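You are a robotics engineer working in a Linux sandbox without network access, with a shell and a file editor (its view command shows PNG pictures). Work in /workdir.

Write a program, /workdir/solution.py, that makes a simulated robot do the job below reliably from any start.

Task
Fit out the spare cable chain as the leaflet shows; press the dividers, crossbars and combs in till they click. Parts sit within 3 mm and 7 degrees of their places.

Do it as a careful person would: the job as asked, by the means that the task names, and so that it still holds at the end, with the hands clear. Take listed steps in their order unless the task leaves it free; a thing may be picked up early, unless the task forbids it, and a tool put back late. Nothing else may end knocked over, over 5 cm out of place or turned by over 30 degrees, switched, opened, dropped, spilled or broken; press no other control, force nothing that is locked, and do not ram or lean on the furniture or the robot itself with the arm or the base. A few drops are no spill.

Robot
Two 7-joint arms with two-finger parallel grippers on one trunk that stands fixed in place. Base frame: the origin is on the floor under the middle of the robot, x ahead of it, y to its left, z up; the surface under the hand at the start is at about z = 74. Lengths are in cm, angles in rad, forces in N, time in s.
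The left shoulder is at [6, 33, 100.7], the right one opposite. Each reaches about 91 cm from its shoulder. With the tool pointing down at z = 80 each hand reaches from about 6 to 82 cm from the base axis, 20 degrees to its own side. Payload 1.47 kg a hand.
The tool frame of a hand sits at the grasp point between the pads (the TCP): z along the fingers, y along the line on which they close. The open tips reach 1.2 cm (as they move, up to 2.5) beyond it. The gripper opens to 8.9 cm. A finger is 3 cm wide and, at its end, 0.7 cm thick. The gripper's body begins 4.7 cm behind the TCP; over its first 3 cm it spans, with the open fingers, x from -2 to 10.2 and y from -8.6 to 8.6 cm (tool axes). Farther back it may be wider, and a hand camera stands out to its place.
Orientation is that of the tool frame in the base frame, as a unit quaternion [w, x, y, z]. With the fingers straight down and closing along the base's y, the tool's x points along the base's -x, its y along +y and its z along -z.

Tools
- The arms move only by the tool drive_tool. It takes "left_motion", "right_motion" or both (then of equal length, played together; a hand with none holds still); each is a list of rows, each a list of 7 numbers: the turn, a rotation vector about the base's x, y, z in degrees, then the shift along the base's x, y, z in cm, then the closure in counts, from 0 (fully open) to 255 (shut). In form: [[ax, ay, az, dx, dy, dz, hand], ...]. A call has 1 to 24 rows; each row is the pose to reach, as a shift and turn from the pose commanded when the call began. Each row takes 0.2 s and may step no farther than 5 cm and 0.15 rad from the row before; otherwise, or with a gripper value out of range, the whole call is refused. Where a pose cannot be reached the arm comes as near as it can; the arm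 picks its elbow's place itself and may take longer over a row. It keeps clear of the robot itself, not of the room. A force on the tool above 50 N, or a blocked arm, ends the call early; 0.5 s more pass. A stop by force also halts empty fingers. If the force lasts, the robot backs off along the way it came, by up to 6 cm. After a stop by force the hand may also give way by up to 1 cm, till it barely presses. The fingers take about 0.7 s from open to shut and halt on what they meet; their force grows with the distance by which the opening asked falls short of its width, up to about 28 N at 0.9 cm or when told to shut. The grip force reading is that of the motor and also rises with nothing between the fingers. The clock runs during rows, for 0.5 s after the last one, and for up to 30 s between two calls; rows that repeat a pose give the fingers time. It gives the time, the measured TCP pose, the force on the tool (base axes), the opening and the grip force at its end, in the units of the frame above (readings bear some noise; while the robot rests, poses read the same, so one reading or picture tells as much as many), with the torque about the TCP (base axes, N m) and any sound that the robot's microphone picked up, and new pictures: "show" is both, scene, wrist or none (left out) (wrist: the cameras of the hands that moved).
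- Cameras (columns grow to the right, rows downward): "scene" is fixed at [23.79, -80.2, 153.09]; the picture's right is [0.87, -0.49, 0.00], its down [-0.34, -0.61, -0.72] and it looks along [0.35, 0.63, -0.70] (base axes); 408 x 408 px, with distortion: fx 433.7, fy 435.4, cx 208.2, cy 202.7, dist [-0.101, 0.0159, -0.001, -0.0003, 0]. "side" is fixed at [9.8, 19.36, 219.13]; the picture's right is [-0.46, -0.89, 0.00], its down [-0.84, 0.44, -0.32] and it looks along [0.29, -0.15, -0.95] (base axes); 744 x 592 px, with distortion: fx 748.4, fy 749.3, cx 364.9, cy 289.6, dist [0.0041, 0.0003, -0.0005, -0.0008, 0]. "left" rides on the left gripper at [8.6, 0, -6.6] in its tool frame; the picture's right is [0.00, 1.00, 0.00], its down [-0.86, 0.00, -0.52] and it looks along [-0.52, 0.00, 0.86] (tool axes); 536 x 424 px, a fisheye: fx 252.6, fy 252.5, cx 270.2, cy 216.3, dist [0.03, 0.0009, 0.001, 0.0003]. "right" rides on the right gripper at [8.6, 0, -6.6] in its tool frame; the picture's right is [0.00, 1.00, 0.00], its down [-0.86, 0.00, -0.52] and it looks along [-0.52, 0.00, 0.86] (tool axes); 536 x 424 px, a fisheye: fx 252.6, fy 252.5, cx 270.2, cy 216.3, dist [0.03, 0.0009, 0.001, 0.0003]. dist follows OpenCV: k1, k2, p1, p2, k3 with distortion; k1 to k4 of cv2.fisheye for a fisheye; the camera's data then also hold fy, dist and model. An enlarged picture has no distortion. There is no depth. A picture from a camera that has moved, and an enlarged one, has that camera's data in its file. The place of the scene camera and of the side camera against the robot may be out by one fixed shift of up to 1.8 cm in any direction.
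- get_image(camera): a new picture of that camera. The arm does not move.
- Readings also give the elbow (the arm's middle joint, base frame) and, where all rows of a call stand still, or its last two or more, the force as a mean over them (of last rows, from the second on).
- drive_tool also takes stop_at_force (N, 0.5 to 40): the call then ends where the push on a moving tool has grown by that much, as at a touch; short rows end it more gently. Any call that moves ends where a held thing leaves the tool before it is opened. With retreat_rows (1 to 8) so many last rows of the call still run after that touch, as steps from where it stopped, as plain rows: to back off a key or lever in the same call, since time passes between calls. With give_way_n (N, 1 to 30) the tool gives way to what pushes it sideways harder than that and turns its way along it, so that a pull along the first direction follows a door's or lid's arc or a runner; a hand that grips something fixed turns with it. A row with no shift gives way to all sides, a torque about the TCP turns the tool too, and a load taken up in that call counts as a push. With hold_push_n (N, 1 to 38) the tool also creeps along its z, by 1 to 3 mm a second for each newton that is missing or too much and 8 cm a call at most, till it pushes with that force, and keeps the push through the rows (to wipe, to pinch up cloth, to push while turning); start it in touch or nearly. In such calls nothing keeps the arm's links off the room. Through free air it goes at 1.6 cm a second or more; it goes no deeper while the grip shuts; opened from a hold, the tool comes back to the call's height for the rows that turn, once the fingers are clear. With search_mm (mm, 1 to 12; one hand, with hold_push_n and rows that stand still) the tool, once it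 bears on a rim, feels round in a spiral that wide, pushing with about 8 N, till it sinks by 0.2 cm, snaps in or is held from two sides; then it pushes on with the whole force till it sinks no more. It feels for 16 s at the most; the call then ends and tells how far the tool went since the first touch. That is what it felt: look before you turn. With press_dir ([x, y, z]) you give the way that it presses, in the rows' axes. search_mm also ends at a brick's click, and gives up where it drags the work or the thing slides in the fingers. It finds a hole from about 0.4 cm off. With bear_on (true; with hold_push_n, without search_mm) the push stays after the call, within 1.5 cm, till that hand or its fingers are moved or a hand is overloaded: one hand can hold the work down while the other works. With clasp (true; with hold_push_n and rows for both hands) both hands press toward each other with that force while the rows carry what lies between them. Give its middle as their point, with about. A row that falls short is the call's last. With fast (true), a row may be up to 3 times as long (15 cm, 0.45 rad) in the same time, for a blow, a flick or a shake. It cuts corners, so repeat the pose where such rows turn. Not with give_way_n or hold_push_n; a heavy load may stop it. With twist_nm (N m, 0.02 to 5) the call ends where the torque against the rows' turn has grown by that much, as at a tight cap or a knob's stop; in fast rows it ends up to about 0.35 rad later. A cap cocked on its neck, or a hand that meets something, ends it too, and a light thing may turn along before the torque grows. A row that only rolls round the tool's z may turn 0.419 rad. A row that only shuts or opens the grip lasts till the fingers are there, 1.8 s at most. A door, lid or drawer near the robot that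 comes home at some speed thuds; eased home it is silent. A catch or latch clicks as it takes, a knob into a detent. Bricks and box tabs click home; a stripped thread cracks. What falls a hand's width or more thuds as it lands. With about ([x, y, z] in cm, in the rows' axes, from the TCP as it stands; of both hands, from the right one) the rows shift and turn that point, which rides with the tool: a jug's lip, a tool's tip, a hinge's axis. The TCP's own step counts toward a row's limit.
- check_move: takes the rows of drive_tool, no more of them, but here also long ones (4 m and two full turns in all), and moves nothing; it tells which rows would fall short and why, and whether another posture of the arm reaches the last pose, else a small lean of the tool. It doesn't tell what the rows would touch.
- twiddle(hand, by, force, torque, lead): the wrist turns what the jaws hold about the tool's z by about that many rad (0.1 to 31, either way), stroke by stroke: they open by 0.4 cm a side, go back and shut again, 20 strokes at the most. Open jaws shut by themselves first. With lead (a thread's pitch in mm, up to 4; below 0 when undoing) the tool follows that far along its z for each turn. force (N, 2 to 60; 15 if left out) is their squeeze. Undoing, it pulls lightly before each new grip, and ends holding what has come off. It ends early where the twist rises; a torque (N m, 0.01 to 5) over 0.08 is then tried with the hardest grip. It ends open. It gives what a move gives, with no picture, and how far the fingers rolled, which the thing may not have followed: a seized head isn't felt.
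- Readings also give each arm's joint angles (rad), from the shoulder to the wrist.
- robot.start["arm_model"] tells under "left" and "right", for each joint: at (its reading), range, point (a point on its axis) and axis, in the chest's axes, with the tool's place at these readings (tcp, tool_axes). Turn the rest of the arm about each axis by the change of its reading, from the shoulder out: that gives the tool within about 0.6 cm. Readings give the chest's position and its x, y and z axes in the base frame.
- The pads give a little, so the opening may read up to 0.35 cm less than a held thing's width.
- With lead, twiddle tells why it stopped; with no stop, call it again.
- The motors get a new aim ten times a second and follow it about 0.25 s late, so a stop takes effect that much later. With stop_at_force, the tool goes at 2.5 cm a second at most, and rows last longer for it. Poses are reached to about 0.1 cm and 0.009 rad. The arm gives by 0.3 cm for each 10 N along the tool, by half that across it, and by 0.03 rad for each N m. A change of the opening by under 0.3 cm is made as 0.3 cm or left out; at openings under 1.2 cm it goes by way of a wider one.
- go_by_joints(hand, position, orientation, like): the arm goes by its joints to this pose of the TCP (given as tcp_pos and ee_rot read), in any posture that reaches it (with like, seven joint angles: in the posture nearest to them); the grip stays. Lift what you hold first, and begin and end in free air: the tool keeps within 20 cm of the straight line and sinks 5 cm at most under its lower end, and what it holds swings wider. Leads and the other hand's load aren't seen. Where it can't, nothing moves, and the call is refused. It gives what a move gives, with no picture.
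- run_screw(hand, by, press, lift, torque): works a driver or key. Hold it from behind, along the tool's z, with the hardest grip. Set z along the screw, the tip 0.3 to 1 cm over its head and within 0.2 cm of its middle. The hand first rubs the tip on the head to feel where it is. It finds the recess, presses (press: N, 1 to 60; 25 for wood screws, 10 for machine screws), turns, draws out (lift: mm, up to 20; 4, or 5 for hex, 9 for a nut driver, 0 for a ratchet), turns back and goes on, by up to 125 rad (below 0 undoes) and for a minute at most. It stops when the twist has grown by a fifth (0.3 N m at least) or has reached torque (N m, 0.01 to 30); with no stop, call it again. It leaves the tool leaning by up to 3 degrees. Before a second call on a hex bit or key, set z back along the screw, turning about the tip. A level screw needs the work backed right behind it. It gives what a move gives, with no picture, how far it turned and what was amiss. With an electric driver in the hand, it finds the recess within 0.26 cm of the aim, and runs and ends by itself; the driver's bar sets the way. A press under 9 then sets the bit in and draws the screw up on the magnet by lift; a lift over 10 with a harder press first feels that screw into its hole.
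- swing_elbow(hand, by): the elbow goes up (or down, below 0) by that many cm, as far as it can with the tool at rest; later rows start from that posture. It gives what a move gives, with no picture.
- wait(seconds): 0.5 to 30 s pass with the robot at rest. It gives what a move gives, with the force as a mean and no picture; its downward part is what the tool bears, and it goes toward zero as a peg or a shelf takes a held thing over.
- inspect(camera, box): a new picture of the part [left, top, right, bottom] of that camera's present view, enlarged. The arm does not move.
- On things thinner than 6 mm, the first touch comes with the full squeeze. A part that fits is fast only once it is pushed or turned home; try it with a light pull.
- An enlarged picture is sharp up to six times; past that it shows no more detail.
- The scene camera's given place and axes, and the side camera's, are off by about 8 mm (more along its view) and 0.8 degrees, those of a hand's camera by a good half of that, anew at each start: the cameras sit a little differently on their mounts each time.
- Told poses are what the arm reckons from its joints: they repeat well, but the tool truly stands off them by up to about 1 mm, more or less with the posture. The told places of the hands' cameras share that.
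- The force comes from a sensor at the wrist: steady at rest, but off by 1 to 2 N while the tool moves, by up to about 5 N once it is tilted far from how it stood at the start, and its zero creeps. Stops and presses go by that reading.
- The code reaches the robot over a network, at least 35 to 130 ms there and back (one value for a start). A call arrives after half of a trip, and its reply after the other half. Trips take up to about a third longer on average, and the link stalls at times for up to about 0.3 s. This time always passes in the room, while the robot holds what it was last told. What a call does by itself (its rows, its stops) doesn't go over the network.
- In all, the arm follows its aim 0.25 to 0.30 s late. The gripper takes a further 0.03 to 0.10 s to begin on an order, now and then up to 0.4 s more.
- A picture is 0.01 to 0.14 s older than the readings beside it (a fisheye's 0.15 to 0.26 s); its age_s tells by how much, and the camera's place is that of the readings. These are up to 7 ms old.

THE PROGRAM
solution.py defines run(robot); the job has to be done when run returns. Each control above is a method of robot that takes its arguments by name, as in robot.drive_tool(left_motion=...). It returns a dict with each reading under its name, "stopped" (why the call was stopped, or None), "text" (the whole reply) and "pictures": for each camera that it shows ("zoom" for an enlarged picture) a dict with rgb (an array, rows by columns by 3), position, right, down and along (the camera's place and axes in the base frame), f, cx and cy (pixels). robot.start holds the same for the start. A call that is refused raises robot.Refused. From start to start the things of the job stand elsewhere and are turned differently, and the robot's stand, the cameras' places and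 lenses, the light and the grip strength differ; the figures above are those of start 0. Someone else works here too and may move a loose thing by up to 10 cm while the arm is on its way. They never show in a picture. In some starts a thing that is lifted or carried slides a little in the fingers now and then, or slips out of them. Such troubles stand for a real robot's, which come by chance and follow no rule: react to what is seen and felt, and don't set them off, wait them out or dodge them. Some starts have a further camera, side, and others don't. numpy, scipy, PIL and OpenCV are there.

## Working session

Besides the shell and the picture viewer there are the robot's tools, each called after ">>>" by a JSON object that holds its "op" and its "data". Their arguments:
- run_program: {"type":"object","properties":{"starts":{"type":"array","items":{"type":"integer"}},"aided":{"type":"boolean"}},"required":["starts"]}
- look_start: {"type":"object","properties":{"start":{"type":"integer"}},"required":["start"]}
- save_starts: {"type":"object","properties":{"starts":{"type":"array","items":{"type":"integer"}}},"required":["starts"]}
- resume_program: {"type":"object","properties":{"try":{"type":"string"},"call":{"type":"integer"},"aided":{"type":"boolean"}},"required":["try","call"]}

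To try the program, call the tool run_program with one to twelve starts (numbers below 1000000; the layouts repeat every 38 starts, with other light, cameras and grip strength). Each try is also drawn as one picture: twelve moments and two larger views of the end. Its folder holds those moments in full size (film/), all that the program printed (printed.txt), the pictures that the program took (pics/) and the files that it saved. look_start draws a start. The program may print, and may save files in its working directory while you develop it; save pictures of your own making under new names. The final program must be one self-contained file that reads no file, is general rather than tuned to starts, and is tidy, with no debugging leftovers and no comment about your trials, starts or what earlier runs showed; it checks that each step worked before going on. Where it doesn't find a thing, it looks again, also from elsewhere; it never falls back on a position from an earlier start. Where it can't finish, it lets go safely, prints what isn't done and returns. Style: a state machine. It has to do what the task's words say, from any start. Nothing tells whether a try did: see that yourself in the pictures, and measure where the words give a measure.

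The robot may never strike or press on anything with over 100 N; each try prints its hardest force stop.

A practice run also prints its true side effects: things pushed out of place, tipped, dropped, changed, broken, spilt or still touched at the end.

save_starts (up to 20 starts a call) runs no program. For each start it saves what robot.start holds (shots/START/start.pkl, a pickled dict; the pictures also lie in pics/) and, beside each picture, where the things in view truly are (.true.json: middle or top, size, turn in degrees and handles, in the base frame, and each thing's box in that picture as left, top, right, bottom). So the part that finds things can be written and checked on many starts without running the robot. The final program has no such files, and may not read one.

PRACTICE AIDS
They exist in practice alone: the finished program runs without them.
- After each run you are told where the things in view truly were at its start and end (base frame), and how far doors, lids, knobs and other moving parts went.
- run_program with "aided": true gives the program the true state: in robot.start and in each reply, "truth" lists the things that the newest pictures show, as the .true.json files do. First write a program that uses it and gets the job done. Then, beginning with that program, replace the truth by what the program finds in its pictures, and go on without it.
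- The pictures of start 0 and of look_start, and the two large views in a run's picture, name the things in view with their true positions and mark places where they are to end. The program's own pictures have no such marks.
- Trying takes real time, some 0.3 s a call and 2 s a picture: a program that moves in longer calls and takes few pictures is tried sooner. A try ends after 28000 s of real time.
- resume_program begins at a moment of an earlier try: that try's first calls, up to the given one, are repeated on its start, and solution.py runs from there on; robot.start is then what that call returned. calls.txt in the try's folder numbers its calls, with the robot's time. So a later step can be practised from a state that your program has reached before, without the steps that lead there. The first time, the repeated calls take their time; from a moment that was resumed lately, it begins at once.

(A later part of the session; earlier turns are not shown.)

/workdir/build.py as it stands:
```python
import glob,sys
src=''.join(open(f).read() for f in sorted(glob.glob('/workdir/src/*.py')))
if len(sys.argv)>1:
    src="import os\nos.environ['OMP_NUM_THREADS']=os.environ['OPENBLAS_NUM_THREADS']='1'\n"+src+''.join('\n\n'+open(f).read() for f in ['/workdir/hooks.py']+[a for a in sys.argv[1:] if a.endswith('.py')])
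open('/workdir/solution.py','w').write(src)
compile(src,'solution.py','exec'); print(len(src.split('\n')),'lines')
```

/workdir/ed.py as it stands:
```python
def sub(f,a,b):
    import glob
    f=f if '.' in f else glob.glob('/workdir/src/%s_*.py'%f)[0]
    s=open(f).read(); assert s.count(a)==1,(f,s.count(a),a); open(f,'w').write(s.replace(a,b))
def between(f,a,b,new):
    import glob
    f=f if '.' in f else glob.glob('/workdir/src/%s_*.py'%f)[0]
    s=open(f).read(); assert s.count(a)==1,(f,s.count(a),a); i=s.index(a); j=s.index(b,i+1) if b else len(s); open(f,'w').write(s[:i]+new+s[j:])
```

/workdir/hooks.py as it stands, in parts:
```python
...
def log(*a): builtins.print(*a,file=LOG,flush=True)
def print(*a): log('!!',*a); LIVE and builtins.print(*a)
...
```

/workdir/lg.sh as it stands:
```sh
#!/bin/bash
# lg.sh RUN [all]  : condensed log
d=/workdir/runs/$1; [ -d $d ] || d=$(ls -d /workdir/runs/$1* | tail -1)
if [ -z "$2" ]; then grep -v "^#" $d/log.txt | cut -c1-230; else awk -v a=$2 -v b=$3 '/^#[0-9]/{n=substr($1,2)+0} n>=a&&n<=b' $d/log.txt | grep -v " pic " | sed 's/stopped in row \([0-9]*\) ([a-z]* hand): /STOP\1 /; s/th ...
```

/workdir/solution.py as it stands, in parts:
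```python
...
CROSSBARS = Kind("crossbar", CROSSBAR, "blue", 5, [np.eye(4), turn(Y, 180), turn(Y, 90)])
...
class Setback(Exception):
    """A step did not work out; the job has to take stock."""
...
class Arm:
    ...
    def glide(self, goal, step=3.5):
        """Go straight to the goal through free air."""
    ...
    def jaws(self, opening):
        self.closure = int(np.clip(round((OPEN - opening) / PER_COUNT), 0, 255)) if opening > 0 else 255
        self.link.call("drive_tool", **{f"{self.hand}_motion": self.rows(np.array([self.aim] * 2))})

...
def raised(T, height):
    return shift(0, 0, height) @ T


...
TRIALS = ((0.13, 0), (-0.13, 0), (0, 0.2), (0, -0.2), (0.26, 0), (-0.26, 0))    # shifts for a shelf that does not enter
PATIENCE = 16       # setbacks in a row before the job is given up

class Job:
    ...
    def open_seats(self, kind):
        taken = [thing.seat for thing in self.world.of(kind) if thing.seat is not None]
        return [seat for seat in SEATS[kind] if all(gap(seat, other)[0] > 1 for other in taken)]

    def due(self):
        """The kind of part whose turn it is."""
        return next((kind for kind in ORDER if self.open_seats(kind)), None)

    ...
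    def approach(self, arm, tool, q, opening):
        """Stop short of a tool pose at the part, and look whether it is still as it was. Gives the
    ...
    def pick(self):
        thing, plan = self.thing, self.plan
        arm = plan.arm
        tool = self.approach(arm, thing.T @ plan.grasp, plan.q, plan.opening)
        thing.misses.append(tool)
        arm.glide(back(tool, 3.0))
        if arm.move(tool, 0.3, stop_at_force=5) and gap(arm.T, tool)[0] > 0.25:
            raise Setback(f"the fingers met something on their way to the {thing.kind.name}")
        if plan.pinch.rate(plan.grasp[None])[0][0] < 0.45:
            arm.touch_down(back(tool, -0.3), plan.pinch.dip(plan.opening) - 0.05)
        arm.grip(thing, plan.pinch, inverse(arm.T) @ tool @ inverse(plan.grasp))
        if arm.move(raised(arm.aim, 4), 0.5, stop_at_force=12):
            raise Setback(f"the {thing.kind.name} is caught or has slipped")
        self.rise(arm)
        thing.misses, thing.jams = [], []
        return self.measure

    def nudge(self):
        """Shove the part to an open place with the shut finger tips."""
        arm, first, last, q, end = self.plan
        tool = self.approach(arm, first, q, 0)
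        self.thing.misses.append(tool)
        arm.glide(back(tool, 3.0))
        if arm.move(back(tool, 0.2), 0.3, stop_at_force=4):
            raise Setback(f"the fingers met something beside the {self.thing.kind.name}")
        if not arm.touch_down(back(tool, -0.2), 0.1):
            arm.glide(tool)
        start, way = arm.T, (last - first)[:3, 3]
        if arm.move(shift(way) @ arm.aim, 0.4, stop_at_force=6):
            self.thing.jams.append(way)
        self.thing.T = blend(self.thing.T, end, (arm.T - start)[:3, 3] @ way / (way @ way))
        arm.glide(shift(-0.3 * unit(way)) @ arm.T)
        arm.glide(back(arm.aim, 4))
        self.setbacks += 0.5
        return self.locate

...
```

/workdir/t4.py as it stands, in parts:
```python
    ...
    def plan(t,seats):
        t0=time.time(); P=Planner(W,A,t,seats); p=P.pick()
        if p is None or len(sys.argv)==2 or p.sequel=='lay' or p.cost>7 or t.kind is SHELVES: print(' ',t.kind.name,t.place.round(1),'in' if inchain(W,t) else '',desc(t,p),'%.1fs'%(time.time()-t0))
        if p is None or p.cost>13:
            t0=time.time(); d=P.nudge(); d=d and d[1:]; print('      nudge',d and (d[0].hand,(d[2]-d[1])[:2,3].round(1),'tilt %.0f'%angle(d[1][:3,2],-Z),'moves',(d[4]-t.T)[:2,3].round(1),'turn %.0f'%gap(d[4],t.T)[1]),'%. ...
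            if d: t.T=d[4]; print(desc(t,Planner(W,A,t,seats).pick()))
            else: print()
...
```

```bash
cd /workdir; for d in runs/028_*; do echo $d $(tail -1 $d/log.txt) pops $(grep -c "heard:.*pop" $d/log.txt) thud $(grep -c "thud" $d/log.txt) nudges $(grep -c "== nudge" $d/log.txt) lays $(grep -c "== lay" $d/log.txt) push $(grep -c "== push" $d/log.txt); done; cat sb.sh; ./sb.sh 028_start17 30 25; ./sb.sh 028_start28 12 6
```

```text
runs/028_start11 END cpu 67 calls 788 pics 163 clicks 11 pops 0 thud 0 nudges 1 lays 0 push 0
runs/028_start14 END cpu 85 calls 891 pics 198 clicks 11 pops 0 thud 0 nudges 0 lays 2 push 0
runs/028_start16 END cpu 60 calls 768 pics 160 clicks 11 pops 0 thud 0 nudges 0 lays 0 push 0
runs/028_start17 END cpu 81 calls 874 pics 177 clicks 11 pops 0 thud 0 nudges 0 lays 2 push 1
runs/028_start23 END cpu 132 calls 1069 pics 212 clicks 11 pops 0 thud 0 nudges 8 lays 2 push 0
runs/028_start26 END cpu 83 calls 849 pics 191 clicks 11 pops 0 thud 1 nudges 0 lays 1 push 0
runs/028_start27 END cpu 80 calls 815 pics 168 clicks 11 pops 0 thud 0 nudges 0 lays 2 push 0
runs/028_start28 END cpu 79 calls 841 pics 172 clicks 11 pops 0 thud 0 nudges 0 lays 2 push 0
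runs/028_start3 END cpu 77 calls 796 pics 167 clicks 11 pops 0 thud 0 nudges 1 lays 1 push 0
runs/028_start30 END cpu 76 calls 800 pics 164 clicks 11 pops 0 thud 0 nudges 0 lays 1 push 0
runs/028_start32 END cpu 78 calls 884 pics 215 clicks 11 pops 0 thud 1 nudges 0 lays 0 push 0
runs/028_start6 END cpu 75 calls 794 pics 164 clicks 11 pops 0 thud 0 nudges 0 lays 1 push 0
#!/bin/bash
# sb.sh RUN [before] [after]: context of setbacks
./lg.sh $1 | cut -c1-175 | grep -B${2:-4} -A${3:-3} '^!!'
== align crossbar call 606 cpu 66 setbacks 0
    refit_chain True 0.90 n294 moved [-0.    0.03  0.02] now [61.47 15.01 73.98] r[0. 0. 0.] (0.1s)
    see 0.84 n151 d[ 0. -0. -0.] r[ 0.  -0.1 -0. ] hold [ 0.01 -0.01  2.32] truth-d [0.03 0.   0.08] tilt 0 (0.1s)
    refit_chain True 0.85 n288 moved [ 0.02 -0.    0.  ] now [61.49 15.01 73.98] r[0. 0. 0.] (0.1s)
== insert crossbar call 614 cpu 67 setbacks 0
== press crossbar call 618 cpu 67 setbacks 0
== let_go crossbar call 622 cpu 67 setbacks 0
== check crossbar call 624 cpu 67 setbacks 0
    verify 0.82 n190 d[ 0.    0.01 -0.04] r[-0.  -0.  -0.1] truth-d [ 0.01 -0.01  0.06] tilt 0 (0.1s)
== choose crossbar call 628 cpu 67 setbacks 0
== locate crossbar call 628 cpu 67 setbacks 0
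    relocate True 0.87 d[ 0.01 -0.02 -0.02] r[-0.  -0.  -0.1] at [77.7  35.32 74.67] tilt 0 truth-d [-0.   -0.02  0.03] tilt 0 (0.2s)
== decide crossbar call 635 cpu 67 setbacks 0
    pick left set pinch0 cost 3.7 gap 0.8 tilt 15 bite 0.50 (0.2s)
== pick crossbar call 635 cpu 68 setbacks 0
    verify 0.97 n184 d[-0.01  0.02 -0.01] r[-0.2 -0.3 -0.1] truth-d [ 0.01 -0.04  0.04] tilt 0 (0.0s)
== measure crossbar call 645 cpu 68 setbacks 0
    see 0.91 n142 d[-0.02  0.03 -0.  ] r[-0.9 -0.   0.3] hold [-0.04  0.01  2.99] truth-d [ 0.05 -0.11  0.08] tilt 0 (0.1s)
== carry crossbar call 647 cpu 68 setbacks 0
== align crossbar call 648 cpu 68 setbacks 0
    refit_chain True 0.79 n317 moved [ 0.12 -0.01 -0.  ] now [61.6  15.   73.99] r[-0.   0.  -0.1] (0.1s)
    see 0.91 n143 d[-0.02  0.03 -0.  ] r[-0.9 -0.   0.3] hold [-0.04  0.    2.99] truth-d [-0.   -0.03  0.03] tilt 1 (0.1s)
    refit_chain True 0.76 n319 moved [-0.    0.02 -0.  ] now [61.59 15.02 73.98] r[-0.  0. -0.] (0.1s)
== insert crossbar call 655 cpu 68 setbacks 0
== press crossbar call 658 cpu 68 setbacks 0
== let_go crossbar call 666 cpu 68 setbacks 0
== check crossbar call 669 cpu 68 setbacks 0
    verify 0.69 n184 d[-0.   -0.03 -0.  ] r[ 0.1 -0.2 -0.1] truth-d [0.8  0.01 0.22] tilt 6 (0.1s)
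== push crossbar call 672 cpu 68 setbacks 0
    verify 0.34 n220 d[-0.01 -0.04  0.  ] r[-0.1 -0.1  0.3] truth-d [0.82 0.02 0.22] tilt 6 (0.1s)
!! push: the crossbar does not lie as it did
== recover crossbar call 677 cpu 68 setbacks 1
== locate crossbar call 677 cpu 68 setbacks 1
    refit_chain True 0.83 n655 moved [-0.17  0.   -0.  ] now [61.43 15.03 73.98] r[-0.  0.  0.] (0.1s)
    relocate True 0.90 d[ 0.76 -0.02  0.08] r[ 0.1 -6.   0. ] at [62.36 21.2  79.16] tilt 6 truth-d [ 0.04 -0.    0.14] tilt 6 (0.5s)
== decide crossbar call 684 cpu 69 setbacks 1
    pick left set pinch0 cost 1.4 gap 1.3 tilt 6 bite 0.63 (0.6s)
== pick crossbar call 684 cpu 70 setbacks 1
    verify 0.84 n190 d[-0.12  0.01  0.  ] r[ 0.  -0.6 -0. ] truth-d [ 0.16 -0.02  0.14] tilt 6 (0.1s)
== measure crossbar call 694 cpu 70 setbacks 1
    see 0.82 n152 d[ 0.02 -0.05 -0.09] r[-0.   0.1 -0.1] hold [-0.01 -0.01  2.38] truth-d [ 0.13 -0.05  0.06] tilt 6 (0.1s)
== carry crossbar call 696 cpu 70 setbacks 1
== align crossbar call 697 cpu 70 setbacks 1
    refit_chain True 0.85 n297 moved [ 0.04 -0.01  0.01] now [61.48 15.01 73.99] r[-0.  0.  0.] (0.1s)
    see 0.81 n152 d[ 0.02 -0.05 -0.09] r[-0.   0.1 -0.1] hold [-0.01 -0.01  2.38] truth-d [ 0.08 -0.04  0.07] tilt 0 (0.1s)
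    refit_chain True 0.79 n281 moved [0.11 0.   0.  ] now [61.59 15.02 73.99] r[-0.  0.  0.] (0.1s)
== insert crossbar call 704 cpu 71 setbacks 1
== press crossbar call 707 cpu 71 setbacks 1
== let_go crossbar call 712 cpu 71 setbacks 1
== check crossbar call 715 cpu 71 setbacks 1
    verify 0.83 n190 d[-0.13  0.01 -0.04] r[ 0.1 -0.2 -0. ] truth-d [ 0.04 -0.03  0.04] tilt 0 (0.1s)
== choose crossbar call 718 cpu 71 setbacks 0
== locate comb call 718 cpu 71 setbacks 0
    relocate True 0.81 d[ 0.04 -0.02 -0.  ] r[0.  0.  0.1] at [83.43 38.85 74.59] tilt 90 truth-d [ 0.07 -0.05  0.01] tilt 90 (0.3s)
== decide comb call 726 cpu 71 setbacks 0
    pick left pass pinch1 cost 5.4 gap 1.3 tilt 15 bite 0.50 (1.5s)
    refit_chain True 0.87 n300 moved [ 0.02 -0.01  0.01] now [56.49  0.01 74.01] r[ 0. -0. -0.] (0.1s)
== insert crossbar call 550 cpu 59 setbacks 0
== press crossbar call 552 cpu 59 setbacks 0
== let_go crossbar call 557 cpu 59 setbacks 0
== check crossbar call 560 cpu 59 setbacks 0
    verify 0.85 n190 d[-0.01  0.   -0.04] r[ 0.   0.  -0.1] truth-d [ 0.02 -0.02  0.02] tilt 0 (0.1s)
== choose crossbar call 563 cpu 59 setbacks 0
== locate crossbar call 563 cpu 59 setbacks 0
    relocate True 0.83 d[-0.01  0.05 -0.01] r[ 0.   0.  -0.1] at [32.21 30.32 74.68] tilt 0 truth-d [-0.01 -0.02  0.02] tilt 0 (0.2s)
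== decide crossbar call 571 cpu 59 setbacks 0
    pick right set pinch0 cost 1.4 gap 1.3 tilt 0 bite 1.13 (0.9s)
== pick crossbar call 571 cpu 60 setbacks 0
!! pick: the right arm fell 1.1 cm and 0 degrees short
== recover crossbar call 576 cpu 60 setbacks 1
== locate crossbar call 577 cpu 60 setbacks 1
    relocate True 0.81 d[0.03 0.04 0.  ] r[0. 0. 0.] at [32.24 30.35 74.68] tilt 0 truth-d [-0.04 -0.05  0.02] tilt 0 (0.2s)
== decide crossbar call 586 cpu 61 setbacks 1
    pick right set pinch0 cost 1.4 gap 1.3 tilt 0 bite 1.13 (1.0s)
== pick crossbar call 586 cpu 62 setbacks 1
!! pick: the right arm fell 1.5 cm and 0 degrees short
== recover crossbar call 591 cpu 62 setbacks 2
== choose crossbar call 592 cpu 62 setbacks 2
== locate crossbar call 592 cpu 62 setbacks 2
    relocate True 0.85 d[ 0.02  0.03 -0.01] r[  0.    0.1 180. ] at [72.25 43.39 74.68] tilt 0 truth-d [-0.05  0.11  0.02] tilt 0 (0.2s)
== decide crossbar call 600 cpu 62 setbacks 2
    pick left set pinch0 cost 1.1 gap 1.3 tilt 0 bite 1.13 (0.5s)
```

View /workdir/runs/028_start23/film.png

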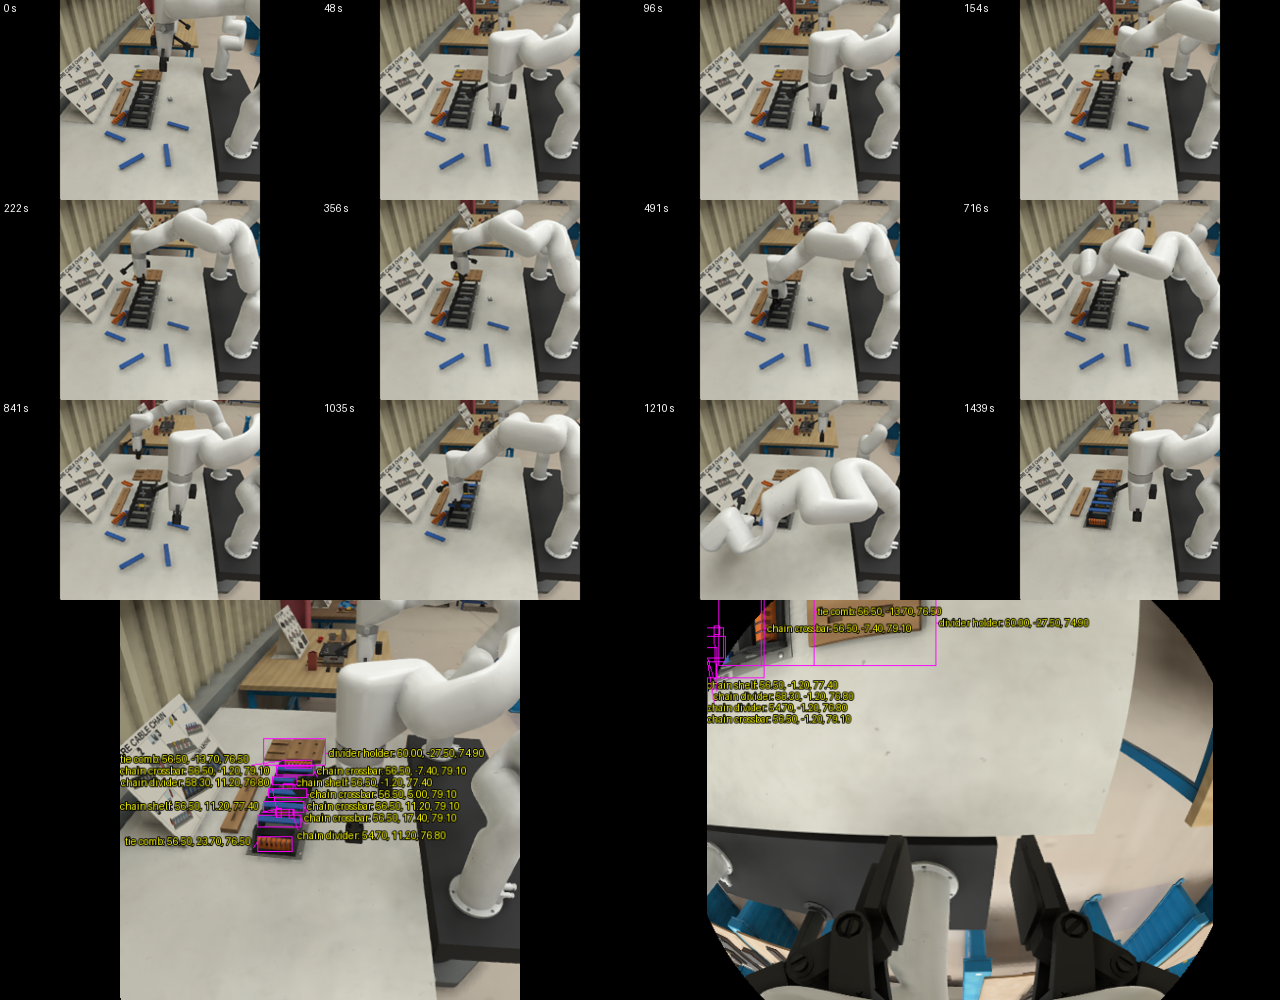

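```bash
cd /workdir && ./lg.sh 028_start17 655 670; ./lg.sh 028_start28 571 576;  ./lg.sh 028_start28 | grep -A3 "at \[32.2" | tail -4| cut -c1-200; ./lg.sh 028_start23 0 420 | grep -E "^(== (nudge|lay|pick|let_go)|    (nudge|pick|reloc)|!!)" | cut -c1-200 | head -70
```

```text
    refit_chain True 0.76 n319 moved [-0.    0.02 -0.  ] now [61.59 15.02 73.98] r[-0.  0. -0.] (0.1s)
== insert crossbar call 655 cpu 68 setbacks 0
#656 835 drive l 1  [60.91, 21.16, 83.11] F [0.2, -0.6, -0.9] w 2.2 27.8 
#657 837 drive l 11 {sf: 5} [60.9, 21.17, 82.58] F [-0.3, 0.2, -0.2] w 2.2 28.5 STOP9 force
#658 843 drive l 1 {'hold_push_n': 8, 'search_mm': 5, 'press_dir': [0, 0, -1]} [61.4, 21.24, 81.97] F [0.1, -0.3, -0.3] w 2.2 28.0 STOP1 it sank and bears again, or is held from two sides the left tool went since the first touch: [0.4, 0.05, -0.57]
== press crossbar call 658 cpu 68 setbacks 0
#659 844 drive l 1  [61.4, 21.22, 81.97] F [2.8, -0.8, 4.4] w 2.2 28.2 
#660 845 drive l 1  [61.4, 21.23, 81.97] F [6.1, -1.3, 8.2] w 2.2 27.9 
#661 846 drive l 1  [61.4, 21.24, 81.97] F [7.2, -1.5, 12.6] w 2.2 27.7 
#662 846 drive l 1  [61.39, 21.23, 81.96] F [7.0, -0.5, 17.2] w 2.2 28.0 
#663 847 drive l 1  [61.39, 21.24, 81.96] F [8.1, -2.3, 20.5] w 2.2 28.0 
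#664 848 drive l 1  [61.39, 21.24, 81.95] F [9.1, -1.9, 23.7] w 2.2 28.2 
#665 849 drive l 1  [61.31, 21.21, 81.7] F [9.1, -1.5, 25.0] w 2.2 27.6 
#666 850 drive l 3  [61.39, 21.2, 81.68] F [-2.3, 0.2, 7.0] w 2.2 27.9 
== let_go crossbar call 666 cpu 68 setbacks 0
#667 852 drive l 2  [61.37, 21.19, 81.68] F [-0.2, -0.4, -0.4] w 2.81 0.0 
#668 853 drive l 3  [60.6, 21.21, 83.54] F [-0.1, -0.3, -0.7] w 2.81 0.1 
#669 854 drive l 1  [60.7, 21.23, 84.07] F [-0.1, -0.5, -0.6] w 2.81 0.2 
== check crossbar call 669 cpu 68 setbacks 0
#670 855 drive l 2  [60.66, 21.22, 89.07] F [-0.4, -0.5, -0.7] w 2.81 0.0 
    relocate True 0.83 d[-0.01  0.05 -0.01] r[ 0.   0.  -0.1] at [32.21 30.32 74.68] tilt 0 truth-d [-0.01 -0.02  0.02] tilt 0 (0.2s)
== decide crossbar call 571 cpu 59 setbacks 0
    pick right set pinch0 cost 1.4 gap 1.3 tilt 0 bite 1.13 (0.9s)
== pick crossbar call 571 cpu 60 setbacks 0
#572 738 go_by l 0  [36.0, 40.03, 99.96] F [0.2, 0.3, -0.4] w 5.76 0.0 
#573 741 go_by r 0  [31.83, 29.48, 88.94] F [-0.2, 0.5, -0.2] w 2.76 0.0 
#574 742 drive r 2  [31.84, 29.47, 88.98] F [-0.1, 0.5, 0.2] w 3.56 0.1 
#575 743 drive r 1  [32.14, 30.04, 86.81] F [-0.5, 0.8, -0.1] w 3.56 0.1 
#576 744 drive r 1  [32.11, 30.0, 86.74] F [0.0, 0.4, -0.1] w 3.56 0.0 
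!! pick: the right arm fell 1.1 cm and 0 degrees short
== recover crossbar call 576 cpu 60 setbacks 1
    relocate True 0.82 d[-0.01 -0.   -0.  ] r[ 0. -0.  0.] at [32.23 30.35 74.68] tilt 0 truth-d [-0.03 -0.05  0.02] tilt 0 (0.2s)
== decide crossbar call 683 cpu 66 setbacks 0
    pick right set pinch0 cost 1.5 gap 1.3 tilt 0 bite 0.78 (0.8s)
== pick crossbar call 683 cpu 67 setbacks 0
    relocate True 0.84 d[-0.   -0.02 -0.13] r[-1.   0.2 -0.3] at [56.15  0.72 75.35] tilt 96 truth-d [ 0.05 -0.02  0.05] tilt 97 (0.4s)
    pick left lay pinch0 cost 20.0 gap 0.5 tilt 32 bite 0.24 (1.0s)
    nudge ('cost 4.0', 'right', array([ 2.1, -7.7]), 'tilt 2', 'moves', array([ 0.9, -6.9]), 'turn 17') (2.8s)
== nudge divider call 81 cpu 19 setbacks 0
    relocate True 0.84 d[-0.02  1.17 -0.18] r[ 1.2 -0.3 -5.5] at [56.27  0.72 75.3 ] tilt 96 truth-d [ 0.03 -0.02  0.1 ] tilt 97 (2.1s)
    pick None (0.0s)
    nudge ('cost 5.9', 'right', array([-2.,  0.]), 'tilt 6', 'moves', array([-0.2, -0.1]), 'turn 9') (2.4s)
== nudge divider call 102 cpu 24 setbacks 0.5
    relocate True 0.83 d[ 0.15  0.3  -0.18] r[-0.6  0.1  2.3] at [56.25  0.93 75.29] tilt 96 truth-d [ 0.05 -0.03  0.11] tilt 97 (0.4s)
    pick left pass pinch0 cost 15.5 gap 0.5 tilt 28 bite 0.24 (0.3s)
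    nudge ('cost 5.0', 'right', array([ 2.9, -0.8]), 'tilt 2', 'moves', array([ 2.5, -1.5]), 'turn 18') (2.7s)
== pick divider call 124 cpu 28 setbacks 1.0
!! pick: the fingers met something on their way to the divider
    relocate True 0.85 d[-0.03 -0.03  0.02] r[-0.  -0.1 -0.1] at [56.22  0.9  75.31] tilt 96 truth-d [0.08 0.   0.09] tilt 97 (0.3s)
    pick right pass pinch0 cost 15.5 gap 0.5 tilt 28 bite 0.38 (0.4s)
    nudge ('cost 4.6', 'right', array([3., 0.]), 'tilt 1', 'moves', array([ 2.4, -1.1]), 'turn 18') (2.5s)
== nudge divider call 140 cpu 32 setbacks 2.0
    relocate True 0.78 d[-0.51  1.37 -0.61] r[-168.    -4.6   17.6] at [56.99  1.7  75.12] tilt 96 truth-d [ 0.01 -0.    0.08] tilt 98 (2.1s)
    pick right pass pinch4 cost 15.1 gap 0.5 tilt 19 bite 0.32 (0.6s)
    nudge ('cost 3.1', 'left', array([-2.6, -1.5]), 'tilt 1', 'moves', array([-1.8, -2.2]), 'turn 16') (2.8s)
== nudge divider call 162 cpu 38 setbacks 2.5
    relocate True 0.81 d[ 0.19  0.57 -0.32] r[-1.4  0.1 -2.4] at [56.61  1.55 75.06] tilt 97 truth-d [0.09 0.05 0.14] tilt 98 (2.1s)
    pick None (0.0s)
    nudge ('cost 10.0', 'right', array([-0.8, -2.9]), 'tilt 2', 'moves', array([-0.6, -2.6]), 'turn 7') (2.2s)
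== nudge divider call 183 cpu 42 setbacks 3.0
    relocate True 0.83 d[ 0.21  1.39 -0.33] r[176.1   0.3 -20.1] at [56.48  1.56 75.15] tilt 97 truth-d [ 0.02 -0.06  0.15] tilt 98 (2.9s)
    pick None (0.0s)
    nudge ('cost 6.7', 'left', array([-2.6,  1.5]), 'tilt 5', 'moves', array([-1.8, -0.6]), 'turn 12') (2.8s)
== nudge divider call 205 cpu 49 setbacks 3.5
    relocate True 0.85 d[ 0.88  0.36 -0.27] r[  9.6 -10.6 -10.8] at [55.6   1.33 75.14] tilt 88 truth-d [ 0.1  -0.03  0.16] tilt 87 (0.8s)
    pick right lay pinch0 cost 15.4 gap 0.5 tilt 13 bite 0.24 (0.5s)
    nudge ('cost 5.2', 'right', array([1. , 3.9]), 'tilt 0', 'moves', array([-0.4,  2.1]), 'turn 47') (1.7s)
== nudge divider call 228 cpu 52 setbacks 4.0
    relocate True 0.81 d[ 0.05 -0.3   0.1 ] r[28.2 -8.  -8.4] at [55.5   1.82 75.54] tilt 83 truth-d [-0.   -0.02  0.06] tilt 83 (1.8s)
    pick None (0.0s)
    nudge ('cost 4.5', 'left', array([-3.5,  2. ]), 'tilt 1', 'moves', array([-0.9,  1.9]), 'turn 25') (2.6s)
== nudge divider call 252 cpu 57 setbacks 4.5
    relocate True 0.84 d[ 0.58 -1.27 -0.75] r[  0.2  13.9 -13.9] at [55.34  2.21 75.17] tilt 97 truth-d [ 0.06 -0.01  0.03] tilt 98 (1.3s)
    pick left lay pinch3 cost 17.3 gap 0.5 tilt 12 bite 0.38 (0.2s)
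    nudge ('cost 10.5', 'right', array([-1.5,  2.6]), 'tilt 3', 'moves', array([-0.3,  2.3]), 'turn 7') (2.3s)
== pick divider call 274 cpu 61 setbacks 5.0
== lay divider call 288 cpu 62 setbacks 5.0
    relocate True 0.80 d[ 0.03  0.07 -0.  ] r[-0.   0.  -0.4] at [34.03  8.09 74.47] tilt 97 truth-d [-0.03 -0.09 -0.07] tilt 97 (0.2s)
    pick right pass pinch0 cost 4.1 gap 1.3 tilt 1 bite 0.93 (7.9s)
== pick divider call 301 cpu 70 setbacks 5.5
== let_go divider call 347 cpu 71 setbacks 5.5
    relocate True 0.84 d[ 0.   -0.03 -0.02] r[-0.   0.   1.3] at [41.06 -0.56 74.46] tilt 97 truth-d [ 0.04 -0.04 -0.06] tilt 97 (0.2s)
    pick right pass pinch0 cost 4.2 gap 1.3 tilt 1 bite 0.93 (7.9s)
== pick divider call 362 cpu 80 setbacks 0
== let_go divider call 407 cpu 81 setbacks 0
```

```bash
cd /workdir && for r in 14 26 32; do echo "--- $r"; grep -B14 -A3 '^!!' runs/028_start$r/log.txt | grep -v " pic " | sed 's/stopped in row \([0-9]*\) ([a-z]* hand): /STOP\1 /; s/; the commanded pose is now the measured one//; s/.stop_at_force./sf/' | cut -c1-200; done
```

```text
--- 14
    relocate True 0.92 d[ 0.02 -0.04  0.02] r[-0. -0.  0.] at [65.72 27.06 74.71] tilt 0 truth-d [ 0.08 -0.06 -0.01] tilt 0 (0.4s)
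== decide crossbar call 647 cpu 68 setbacks 0
    pick left pass pinch0 cost 8.4 gap 0.8 tilt 45 bite 0.63 (0.2s)
== pick crossbar call 647 cpu 68 setbacks 0
#648 789 go_by l 0  [65.7, 39.88, 88.97] F [-0.5, -1.1, 0.0] w 2.81 0.1 
#649 790 drive l 2  [65.7, 39.88, 88.97] F [-0.7, -1.3, 0.0] w 3.08 0.1 
#650 791 drive l 2  [65.72, 39.9, 83.62] F [-0.5, -1.1, 0.5] w 3.08 0.0 
    verify 0.88 n200 d[ 0.02 -0.02 -0.  ] r[-0.3  0.  -0. ] truth-d [ 0.06 -0.04 -0.  ] tilt 0 (0.0s)
#653 793 drive l 2  [65.75, 35.68, 79.35] F [-0.9, -1.4, 0.1] w 3.08 0.0 
#654 796 drive l 11 {sf: 5} [65.72, 33.45, 77.17] F [-0.7, -1.3, 0.0] w 3.08 0.0 
#655 797 drive l 2  [65.74, 33.47, 77.22] F [-0.7, -1.2, 0.3] w 2.18 27.7 
#656 800 drive l 8 {sf: 12} [65.73, 33.58, 81.22] F [-0.9, -1.2, 0.1] w 2.18 0.0 
#657 800 drive l 3  [65.73, 33.51, 81.81] F [-1.0, -1.4, -0.4] w 0.0 22.5 STOP1 the held thing left the tool
!! pick: the left arm was stopped: STOP1 the held thing left the tool
== recover crossbar call 657 cpu 68 setbacks 1
#658 802 drive l 4  [65.78, 35.69, 83.87] F [-0.3, -1.0, -0.4] w 0.0 22.5 
#659 803 drive l 2  [65.74, 35.65, 88.94] F [-0.3, -0.6, 0.1] w 0.0 22.5 
--- 26
    relocate True 0.78 d[ 0.08 -0.14 -0.  ] r[ 0.  -0.   0.1] at [48.68 -5.07 74.47] tilt 97 truth-d [ 0.02  0.07 -0.07] tilt 97 (0.5s)
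== decide divider call 202 cpu 28 setbacks 0
    pick right pass pinch0 cost 4.1 gap 1.3 tilt 1 bite 0.93 (7.6s)
== pick divider call 202 cpu 35 setbacks 0
#203 251 go_by r 0  [46.22, -4.66, 88.97] F [0.0, 0.1, -0.4] w 3.63 0.0 
#204 252 drive r 2  [46.22, -4.67, 89.01] F [0.3, -0.1, -0.4] w 3.93 0.1 
#205 253 drive r 1  [46.13, -4.71, 85.69] F [-0.1, -0.2, -0.9] w 3.93 0.1 
    verify 0.71 n225 d[ 0.    0.04 -0.  ] r[-0.1 -0.3 -0.5] truth-d [ 0.01  0.02 -0.06] tilt 97 (0.0s)
#208 255 drive r 2  [46.25, -4.65, 79.68] F [-0.1, -0.3, -0.1] w 3.93 0.1 
#209 258 drive r 11 {sf: 5} [46.24, -4.64, 76.63] F [-0.1, -0.2, -0.2] w 3.93 0.1 
#210 259 drive r 2  [46.24, -4.64, 76.73] F [0.0, 0.0, -0.3] w 2.61 27.7 
#211 261 drive r 8 {sf: 12} [46.25, -4.65, 80.71] F [0.1, -0.1, -0.2] w 2.61 28.0 
#212 263 drive r 3  [46.27, -4.65, 88.97] F [0.2, -0.2, -0.4] w 0.0 21.0 STOP3 the held thing left the tool heard: thud
!! pick: the right arm was stopped: STOP3 the held thing left the tool
== recover divider call 212 cpu 36 setbacks 1
== choose  call 212 cpu 36 setbacks 1
== survey  call 212 cpu 36 setbacks 1
--- 32
#83 86 drive r 2  [56.55, -18.61, 89.0] F [0.2, 0.2, 0.1] w 3.89 0.1 
#84 87 drive r 1  [56.55, -18.6, 86.9] F [0.4, 0.1, 0.1] w 3.89 0.0 
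    verify 0.84 n214 d[0.05 0.01 0.05] r[-0.1 -0.3 -0.1] truth-d [-0.01  0.05 -0.08] tilt 97 (0.0s)
#87 89 drive r 2  [56.68, -18.65, 80.93] F [0.5, 0.3, 0.1] w 3.89 0.0 
#88 92 drive r 11 {sf: 5} [56.65, -18.61, 77.96] F [0.0, 0.2, 0.0] w 3.89 0.0 
#89 93 drive r 2  [56.65, -18.61, 77.95] F [0.0, 0.0, -0.1] w 2.6 23.1 
#90 96 drive r 9 {sf: 12} [56.63, -18.65, 81.89] F [0.3, 0.3, -0.1] w 2.6 22.7 
#91 97 drive r 3  [56.62, -18.69, 88.98] F [0.1, -0.2, -0.3] w 2.6 22.7 
== measure divider call 91 cpu 14 setbacks 0
    see 0.80 n222 d[-0.01 -0.06 -0.01] r[ 0.3  0.  -0.1] hold [ 2.42 -0.02  2.3 ] truth-d [-0.    0.04 -0.02] tilt 98 (0.1s)
== hand_over divider call 93 cpu 15 setbacks 0
#94 100 go_by r 0  [55.62, -17.51, 87.81] F [0.0, 0.1, -0.6] w 0.0 19.6 stopped (right hand): the held thing left the tool heard: thud
!! hand_over: the right arm was stopped: stopped (right hand): the held thing left the tool
== recover divider call 94 cpu 15 setbacks 1
== choose  call 94 cpu 15 setbacks 1
== survey  call 94 cpu 15 setbacks 1
--
    relocate True 0.88 d[-0.05 -0.02 -0.02] r[-0.  -0.  -0.1] at [70.29 24.4  74.58] tilt 90 truth-d [ 0.01 -0.    0.02] tilt 90 (0.2s)
== decide comb call 761 cpu 69 setbacks 0
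    pick left pass pinch1 cost 4.1 gap 1.3 tilt 0 bite 0.63 (2.8s)
== pick comb call 761 cpu 72 setbacks 0
#762 921 go_by l 0  [70.84, 27.49, 89.05] F [0.9, -0.1, 0.1] w 1.85 0.0 
#763 923 drive l 2  [70.83, 27.49, 89.03] F [0.8, -0.1, 0.2] w 5.12 0.1 
#764 924 drive l 1  [70.78, 27.51, 85.62] F [0.8, -0.3, -0.1] w 5.12 0.0 
    verify 0.90 n237 d[ 0.04 -0.01 -0.01] r[-0.1 -0.3 -0. ] truth-d [-0.03  0.01  0.02] tilt 90 (0.0s)
#767 926 drive l 2  [70.74, 27.49, 79.61] F [0.8, 0.0, 0.0] w 5.12 0.0 
#768 929 drive l 10 {sf: 5} [70.82, 27.5, 76.7] F [0.8, -0.1, 0.4] w 5.12 0.0 
#769 930 drive l 2  [70.83, 27.49, 76.69] F [0.6, -0.1, 0.3] w 3.81 22.4 
#770 931 drive l 8 {sf: 12} [70.79, 27.49, 79.39] F [0.5, 0.1, 0.0] w 0.0 18.7 STOP6 the held thing left the tool
!! pick: the comb is caught or has slipped
== recover comb call 770 cpu 72 setbacks 1
#771 933 drive l 4  [70.76, 27.51, 82.42] F [1.0, 0.0, 0.1] w 0.0 19.0 
#772 934 drive l 2  [70.71, 27.49, 88.91] F [0.5, 0.2, -0.5] w 0.0 18.4 
```

```bash
cd /workdir && cat > ins.py <<'E'
import re,glob,sys,collections,pickle,numpy as np
C=collections.Counter()
for f in sorted(glob.glob('runs/0*/log.txt')):
    if int(f[5:8])<int(sys.argv[1]): continue
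    L=open(f).read().split('\n== ')
    for i,b in enumerate(L):
        if b.startswith('insert'):
            kind=b.split()[1]; lines=[l for l in b.split('\n') if l.startswith('#')]
            s=[l for l in lines if 'search_mm' in l]
            nxt=[x.split()[0] for x in L[i+1:i+5]]
            ok='choose' in nxt and 'recover' not in nxt[:nxt.index('choose')] and 'push' not in nxt[:nxt.index('choose')]
            C[kind,'search' if s else 'retry' if len(lines)>2 else 'direct',ok]+=1
            if s or not ok: print(f[5:-8],kind,b.split()[3],ok,re.sub(r'.*hand\): ','',s[0])[:25] if s else '',s[0].split('touch:')[-1] if s else '',nxt if not ok else '')
for k,v in sorted(C.items()): print(k,v)
E
python ins.py 25
```

```text
025_start0 crossbar 746 True it sank and bears again,   [-0.11, 0.04, -0.4] 
025_start0 crossbar 789 True it sank and bears again,   [-0.12, -0.06, -0.51] 
025_start0 crossbar 851 True it sank and bears again,   [0.01, 0.06, -0.01] 
025_start0 comb 997 True #1000 1334 drive r 1 {'ho  [-0.49, -0.02, -0.51] 
025_start0 comb 1065 True it sank and bears again,   [-0.26, -0.06, -0.58] heard: snap 
025_start20 crossbar 746 True it sank and bears again,   [-0.13, 0.11, -0.57] 
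025_start24 comb 765 True it sank and bears again,   [0.2, 0.02, -0.45] 
025_start24 comb 849 True it sank and bears again,   [-0.12, 0.06, 0.01] 
025_start34 crossbar 589 True it sank and bears again,   [-0.09, 0.03, 0.0] 
025_start34 crossbar 631 True it sank and bears again,   [-0.2, 0.03, -0.52] 
025_start34 crossbar 673 True it sank and bears again,   [-0.1, 0.01, 0.02] 
025_start34 crossbar 715 True it sank and bears again,   [-0.1, 0.03, 0.02] 
025_start34 crossbar 757 True it sank and bears again,   [-0.06, -0.01, -0.57] heard: snap 
025_start34 comb 813 True #816 1000 drive l 1 {'hol  [-0.07, -0.01, 0.01] 
025_start36 divider 293 True it sank and bears again,   [-0.18, -0.14, 0.04] 
025_start36 crossbar 592 True it sank and bears again,   [-0.1, 0.0, -0.61] heard: snap 
025_start36 crossbar 710 True it sank and bears again,   [-0.04, 0.07, -0.29] 
025_start4 divider 181 True it sank and bears again,   [0.0, -0.13, -0.55] heard: snap 
025_start4 crossbar 591 True it sank and bears again,   [-0.03, 0.05, -0.38] 
025_start4 crossbar 634 True it sank and bears again,   [-0.07, 0.05, -0.46] 
025_start4 crossbar 736 True it sank and bears again,   [-0.05, 0.0, -0.41] 
026_start1 divider 351 True it sank and bears again,   [-0.07, 0.05, -0.47] heard: snap 
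026_start1 divider 407 False   ['press', 'let_go', 'check', 'push']
026_start1 divider 589 True #592 781 drive l 1 {'hold  [-0.03, 0.1, -0.37] 
026_start1 crossbar 832 True it sank and bears again,   [-0.1, 0.03, 0.02] 
026_start1 crossbar 915 True it sank and bears again,   [-0.07, 0.02, -0.46] 
026_start15 divider 339 True it sank and bears again,   [-0.14, -0.1, 0.03] 
026_start15 crossbar 692 True it sank and bears again,   [-0.08, 0.09, -0.55] 
026_start15 comb 752 True #755 915 drive l 1 {'hold  [-0.1, 0.0, -0.46] 
026_start18 divider 321 True #325 426 drive l 1 {'hold  [0.09, 0.08, -0.06] 
026_start18 crossbar 481 True it sank and bears again,   [-0.13, 0.05, -0.3] 
026_start18 comb 761 True it sank and bears again,   [0.0, 0.01, -0.1] heard: snap 
026_start21 divider 202 True it sank and bears again,   [-0.2, 0.06, 0.04] 
026_start21 crossbar 732 True it sank and bears again,   [-0.23, -0.15, -0.6] 
026_start22 divider 207 True #210 281 drive l 1 {'hold  [0.08, 0.05, -0.39] 
026_start22 crossbar 559 True it sank and bears again,   [-0.09, 0.04, 0.03] 
026_start22 comb 792 True it sank and bears again,   [-0.13, 0.1, 0.02] 
026_start25 crossbar 521 True it sank and bears again,   [-0.08, 0.01, 0.02] 
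026_start31 divider 122 True #125 152 drive l 1 {'hold  [-0.12, 0.01, -0.49] 
026_start31 divider 182 True it sank and bears again,   [-0.16, 0.07, 0.02] 
026_start31 divider 243 True it sank and bears again,   [-0.23, 0.05, -0.14] heard: snap 
026_start31 crossbar 493 True it sank and bears again,   [-0.09, 0.02, 0.02] 
026_start33 divider 220 True #223 298 drive l 1 {'hold  [-0.1, -0.07, -0.52] 
026_start33 crossbar 630 True it sank and bears again,   [-0.09, 0.05, -0.31] 
026_start5 crossbar 482 True it sank and bears again,   [-0.23, 0.03, -0.57] 
026_start5 crossbar 568 True #571 731 drive r 1 {'hold  [-0.05, -0.07, -0.53] 
026_start5 comb 774 True #777 1003 drive l 1 {'hol  [-0.14, 0.01, -0.05] 
026_start8 crossbar 539 True it sank and bears again,   [-0.15, 0.05, -0.45] 
026_start8 crossbar 582 True it sank and bears again,   [-0.07, 0.06, -0.37] 
026_start9 crossbar 712 True it sank and bears again,   [-0.12, 0.09, -0.49] 
026_start9 crossbar 795 True it sank and bears again,   [-0.05, 0.04, 0.01] 
026_start9 crossbar 856 True it sank and bears again,   [0.06, -0.06, -0.33] 
026_start9 comb 1004 True it sank and bears again,   [-0.14, 0.01, -0.5] 
028_start11 divider 121 True #124 159 drive l 1 {'hold  [-0.13, -0.05, -0.02] 
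028_start11 crossbar 572 True it sank and bears again,   [-0.02, -0.02, -0.43] heard: snap 
028_start16 crossbar 548 True it sank and bears again,   [-0.23, -0.03, -0.55] 
028_start17 crossbar 614 True it sank and bears again,   [-0.01, 0.05, -0.37] 
028_start17 crossbar 655 False it sank and bears again,   [0.4, 0.05, -0.57] ['press', 'let_go', 'check', 'push']
028_start17 crossbar 704 True it sank and bears again,   [-0.27, 0.03, -0.71] 
028_start17 comb 767 True it sank and bears again,   [-0.28, -0.08, -0.46] 
028_start17 comb 858 True #861 1118 drive l 1 {'hol  [-0.07, -0.09, -0.35] 
028_start23 crossbar 675 True it sank and bears again,   [-0.16, -0.12, -0.55] 
028_start23 crossbar 761 True it sank and bears again,   [-0.01, 0.03, -0.43] heard: snap 
028_start26 crossbar 602 True it sank and bears again,   [0.06, 0.03, 0.01] 
028_start26 crossbar 646 True it sank and bears again,   [-0.11, 0.05, -0.34] 
028_start26 comb 833 True it sank and bears again,   [-0.01, 0.04, -0.37] 
028_start27 divider 143 True it sank and bears again,   [-0.2, 0.07, 0.04] 
028_start27 crossbar 552 True it sank and bears again,   [-0.08, -0.07, 0.01] 
028_start27 crossbar 636 True it sank and bears again,   [-0.15, 0.09, -0.4] 
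028_start27 comb 738 True it sank and bears again,   [0.12, -0.07, -0.49] 
028_start28 crossbar 663 True it sank and bears again,   [0.02, 0.02, -0.36] 
028_start28 crossbar 707 True it sank and bears again,   [-0.08, -0.06, -0.29] 
028_start3 divider 146 True #149 189 drive l 1 {'hold  [-0.12, 0.0, -0.37] 
028_start3 divider 206 True it sank and bears again,   [0.0, 0.03, -0.48] heard: snap 
028_start3 divider 263 True it sank and bears again,   [-0.12, 0.05, -0.46] heard: snap 
028_start3 divider 318 True it sank and bears again,   [-0.21, 0.11, 0.04] 
028_start3 crossbar 512 True it sank and bears again,   [0.01, 0.05, -0.33] 
028_start3 crossbar 600 True it sank and bears again,   [-0.1, 0.04, 0.02] 
028_start3 crossbar 664 True #667 879 drive l 1 {'hold  [0.04, 0.03, -0.45] 
028_start3 comb 723 True it sank and bears again,   [-0.02, 0.04, -0.39] heard: snap 
028_start30 divider 145 True #148 190 drive l 1 {'hold  [-0.02, -0.09, -0.49] 
028_start30 divider 335 True #338 463 drive l 1 {'hold  [0.11, -0.07, -0.05] 
028_start30 crossbar 490 True it sank and bears again,   [-0.16, -0.14, -0.56] 
028_start30 crossbar 534 True it sank and bears again,   [-0.09, 0.04, 0.01] 
028_start30 crossbar 661 True #664 872 drive l 1 {'hold  [-0.05, 0.05, -0.49] 
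028_start30 comb 722 True it sank and bears again,   [-0.36, -0.08, -0.58] heard: snap 
028_start30 comb 782 True #785 1068 drive l 1 {'hol  [0.04, -0.09, -0.53] 
028_start32 divider 190 True it sank and bears again,   [-0.2, 0.08, -0.13] heard: snap 
028_start32 divider 247 True it sank and bears again,   [-0.22, 0.1, 0.05] 
028_start32 comb 744 True it sank and bears again,   [-0.07, -0.04, -0.49] heard: snap 
028_start32 comb 868 True #871 1063 drive r 1 {'hol  [-0.03, -0.06, -0.35] 
028_start6 divider 240 True it sank and bears again,   [-0.17, 0.07, 0.06] 
028_start6 crossbar 491 True it sank and bears again,   [0.0, 0.01, -0.34] 
('comb', 'direct', True) 35
('comb', 'retry', True) 2
('comb', 'search', True) 19
('crossbar', 'direct', True) 89
('crossbar', 'retry', True) 9
('crossbar', 'search', False) 1
('crossbar', 'search', True) 49
('divider', 'direct', False) 1
('divider', 'direct', True) 93
('divider', 'retry', True) 4
('divider', 'search', True) 23
('shelf', 'direct', True) 54
('shelf', 'retry', True) 6
```

```bash
cd /workdir && python - <<'E'
import re,glob
for f in sorted(glob.glob('runs/02[1-9]*/log.txt')):
    L=open(f).read().split('\n== ')
    for i,b in enumerate(L):
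        if 'left the tool' in b:
            l=[l for l in b.split('\n') if 'left the tool' in l][0]
            nx=[x for x in L[i+1:] if x.startswith('locate')][:1]
            print(f[5:-8],b.split('\n')[0][:30],l[:50],'thud' if 'thud' in l else '')
E
grep -h '^!!' runs/02[5-9]*/log.txt | sed 's/[0-9.]\+/N/g' | cut -c1-90 | sort | uniq -c | sort -rn
```

```text
021_start10 pick crossbar call 676 cpu 45  #685 858 drive l 8 {'stop_at_force': 12} [53.63, 2 
022_start19 pick divider call 236 cpu 23 s #246 308 drive l 8 {'stop_at_force': 12} [41.28, - 
022_start19 pick comb call 895 cpu 63 setb #904 1096 drive l 8 {'stop_at_force': 12} [75.05,  
025_start20 hand_over divider call 122 cpu #131 147 drive l 1  [47.41, 4.32, 94.29] F [-0.1,  thud
025_start34 survey  call 316 cpu 35 setbac #317 373 go_by l 0  [70.44, 11.18, 89.0] F [-0.2,  
025_start36 pick comb call 732 cpu 68 setb #741 950 drive r 8 {'stop_at_force': 12} [82.64, - 
025_start4 align divider call 318 cpu 37  #323 420 drive r 2  [54.72, -1.12, 82.05] F [0.2,  
026_start1 pick divider call 244 cpu 33 s #253 330 drive r 8 {'stop_at_force': 12} [41.35, - 
026_start29 pick divider call 281 cpu 29 s #290 346 drive l 2  [46.96, 9.08, 77.73] F [-0.4,  
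026_start33 pick comb call 775 cpu 68 setb #785 994 drive r 8 {'stop_at_force': 12} [40.78, - 
026_start9 pick comb call 105 cpu 15 setb #116 129 drive l 3  [56.4, -1.24, 88.97] F [-0.2,  
026_start9 carry crossbar call 632 cpu 56 #633 760 go_by l 0  [54.46, 15.41, 89.28] F [-0.5, thud
028_start14 pick crossbar call 647 cpu 68  #657 800 drive l 3  [65.73, 33.51, 81.81] F [-1.0, 
028_start26 pick divider call 202 cpu 35 s #212 263 drive r 3  [46.27, -4.65, 88.97] F [0.2,  thud
028_start32 hand_over divider call 93 cpu  #94 100 go_by r 0  [55.62, -17.51, 87.81] F [0.0,  thud
028_start32 pick comb call 761 cpu 72 setb #770 931 drive l 8 {'stop_at_force': 12} [70.79, 2 
     10 !! hand_over: the left arm finds no free way
      8 !! lay: the left arm finds no free way
      6 !! pick: the jaws shut to N cm on the divider, not to N
      4 !! locate: the divider is not where it was
      3 !! tilt N tool tilt N part N [N, N] truth-d [-N  N  N] tilt N
      3 !! pick: the fingers met something on their way to the divider
      3 !! pick: the comb is caught or has slipped
      2 !! tilt N tool tilt N part N [N, N] truth-d [-N -N  N] tilt N
      2 !! tilt N tool tilt N part N [N, N] truth-d [ N -N  N] tilt N
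      2 !! push: no way to press the divider
      2 !! pick: the right arm fell N cm and N degrees short
      2 !! pick: the left arm was stopped: stopped in row N (left hand): the held thing left the t
      2 !! pick: the fingers met something on their way to the crossbar
      2 !! decide: no way to get at the divider
      2 !! Not done: N x crossbar
      2 !! Not done: N x comb
      1 !! tilt N tool tilt N part N [N, N] truth-d [-N -N  N ] tilt N
      1 !! tilt N tool tilt N part N [N, N] truth-d [-N -N    N] tilt N
      1 !! survey: the left arm was stopped: stopped (left hand): the held thing left the tool; th
      1 !! push: the divider does not click
      1 !! push: the crossbar does not lie as it did
      1 !! pick: the right arm was stopped: stopped in row N (right hand): the held thing left the
      1 !! pick: the jaws shut to N cm on the comb, not to N
      1 !! pick: the divider is caught or has slipped
      1 !! nudge: the fingers met something beside the crossbar
      1 !! measure: the divider is not seen in the hand
      1 !! locate: the crossbar is not where it was
      1 !! locate: the comb is not where it was
      1 !! hand_over: the right arm was stopped: stopped (right hand): the held thing left the too
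      1 !! hand_over: the left arm was stopped: stopped in row N (right hand): the held thing left
      1 !! carry: the left arm was stopped: stopped (left hand): the held thing left the tool; the
      1 !! align: the right arm was stopped: stopped in row N (right hand): the held thing left th
      1 !! Not done: N x divider
```

```bash
cd /workdir && python - <<'E'
from ed import *
sub('h','''        tool = self.approach(arm, thing.T @ plan.grasp, plan.q, plan.opening)
        thing.misses.append(tool)
''','''        thing.misses.append(thing.T @ plan.grasp)
        tool = self.approach(arm, thing.T @ plan.grasp, plan.q, plan.opening)
''')
sub('h','''        tool = self.approach(arm, first, q, 0)
        self.thing.misses.append(tool)
''','''        self.thing.misses.append(first)
        tool = self.approach(arm, first, q, 0)
''')
sub('h','PATIENCE = 16 ','PATIENCE = 20 ')
E
cat > x.py <<'E'
# practice only: let parts go at chosen moments, to practise finding and picking them up again
XR=np.random.default_rng(int(time.time()*1000)%100000); XN={}
XPLAN={('shelf',0):['measure','carry','align'],('shelf',1):['align','insert','insert']}
def _inject(name):
    f=getattr(Job,name)
    def g(self):
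        k=self.thing.kind; n=k.count-len(self.open_seats(k)); key=(k.name,n)
        if key in XPLAN and k is self.due():
            if key not in XN: XN[key]=XR.choice(XPLAN[key])
            if XN[key]==name:
                XN[key]=None; log('!! XDROP',key,name); self.arm.jaws(self.arm.opening+1.5); self.arm.glide(raised(self.arm.aim,3)); self.arm.jaws(0)
                raise Setback('let go for practice')
        return f(self)
    g.__name__=name; setattr(Job,name,g)
for _n in ('measure','carry','align','insert','hand_over'): _inject(_n)
STOP=lambda job,name: name=='choose' and job.due() is CROSSBARS
E
python build.py x.py; grep -n "^STOP" solution.py
```

```text
2485 lines
2457:STOP=None; CAP=1700; RESUME=None
2484:STOP=lambda job,name: name=='choose' and job.due() is CROSSBARS
```

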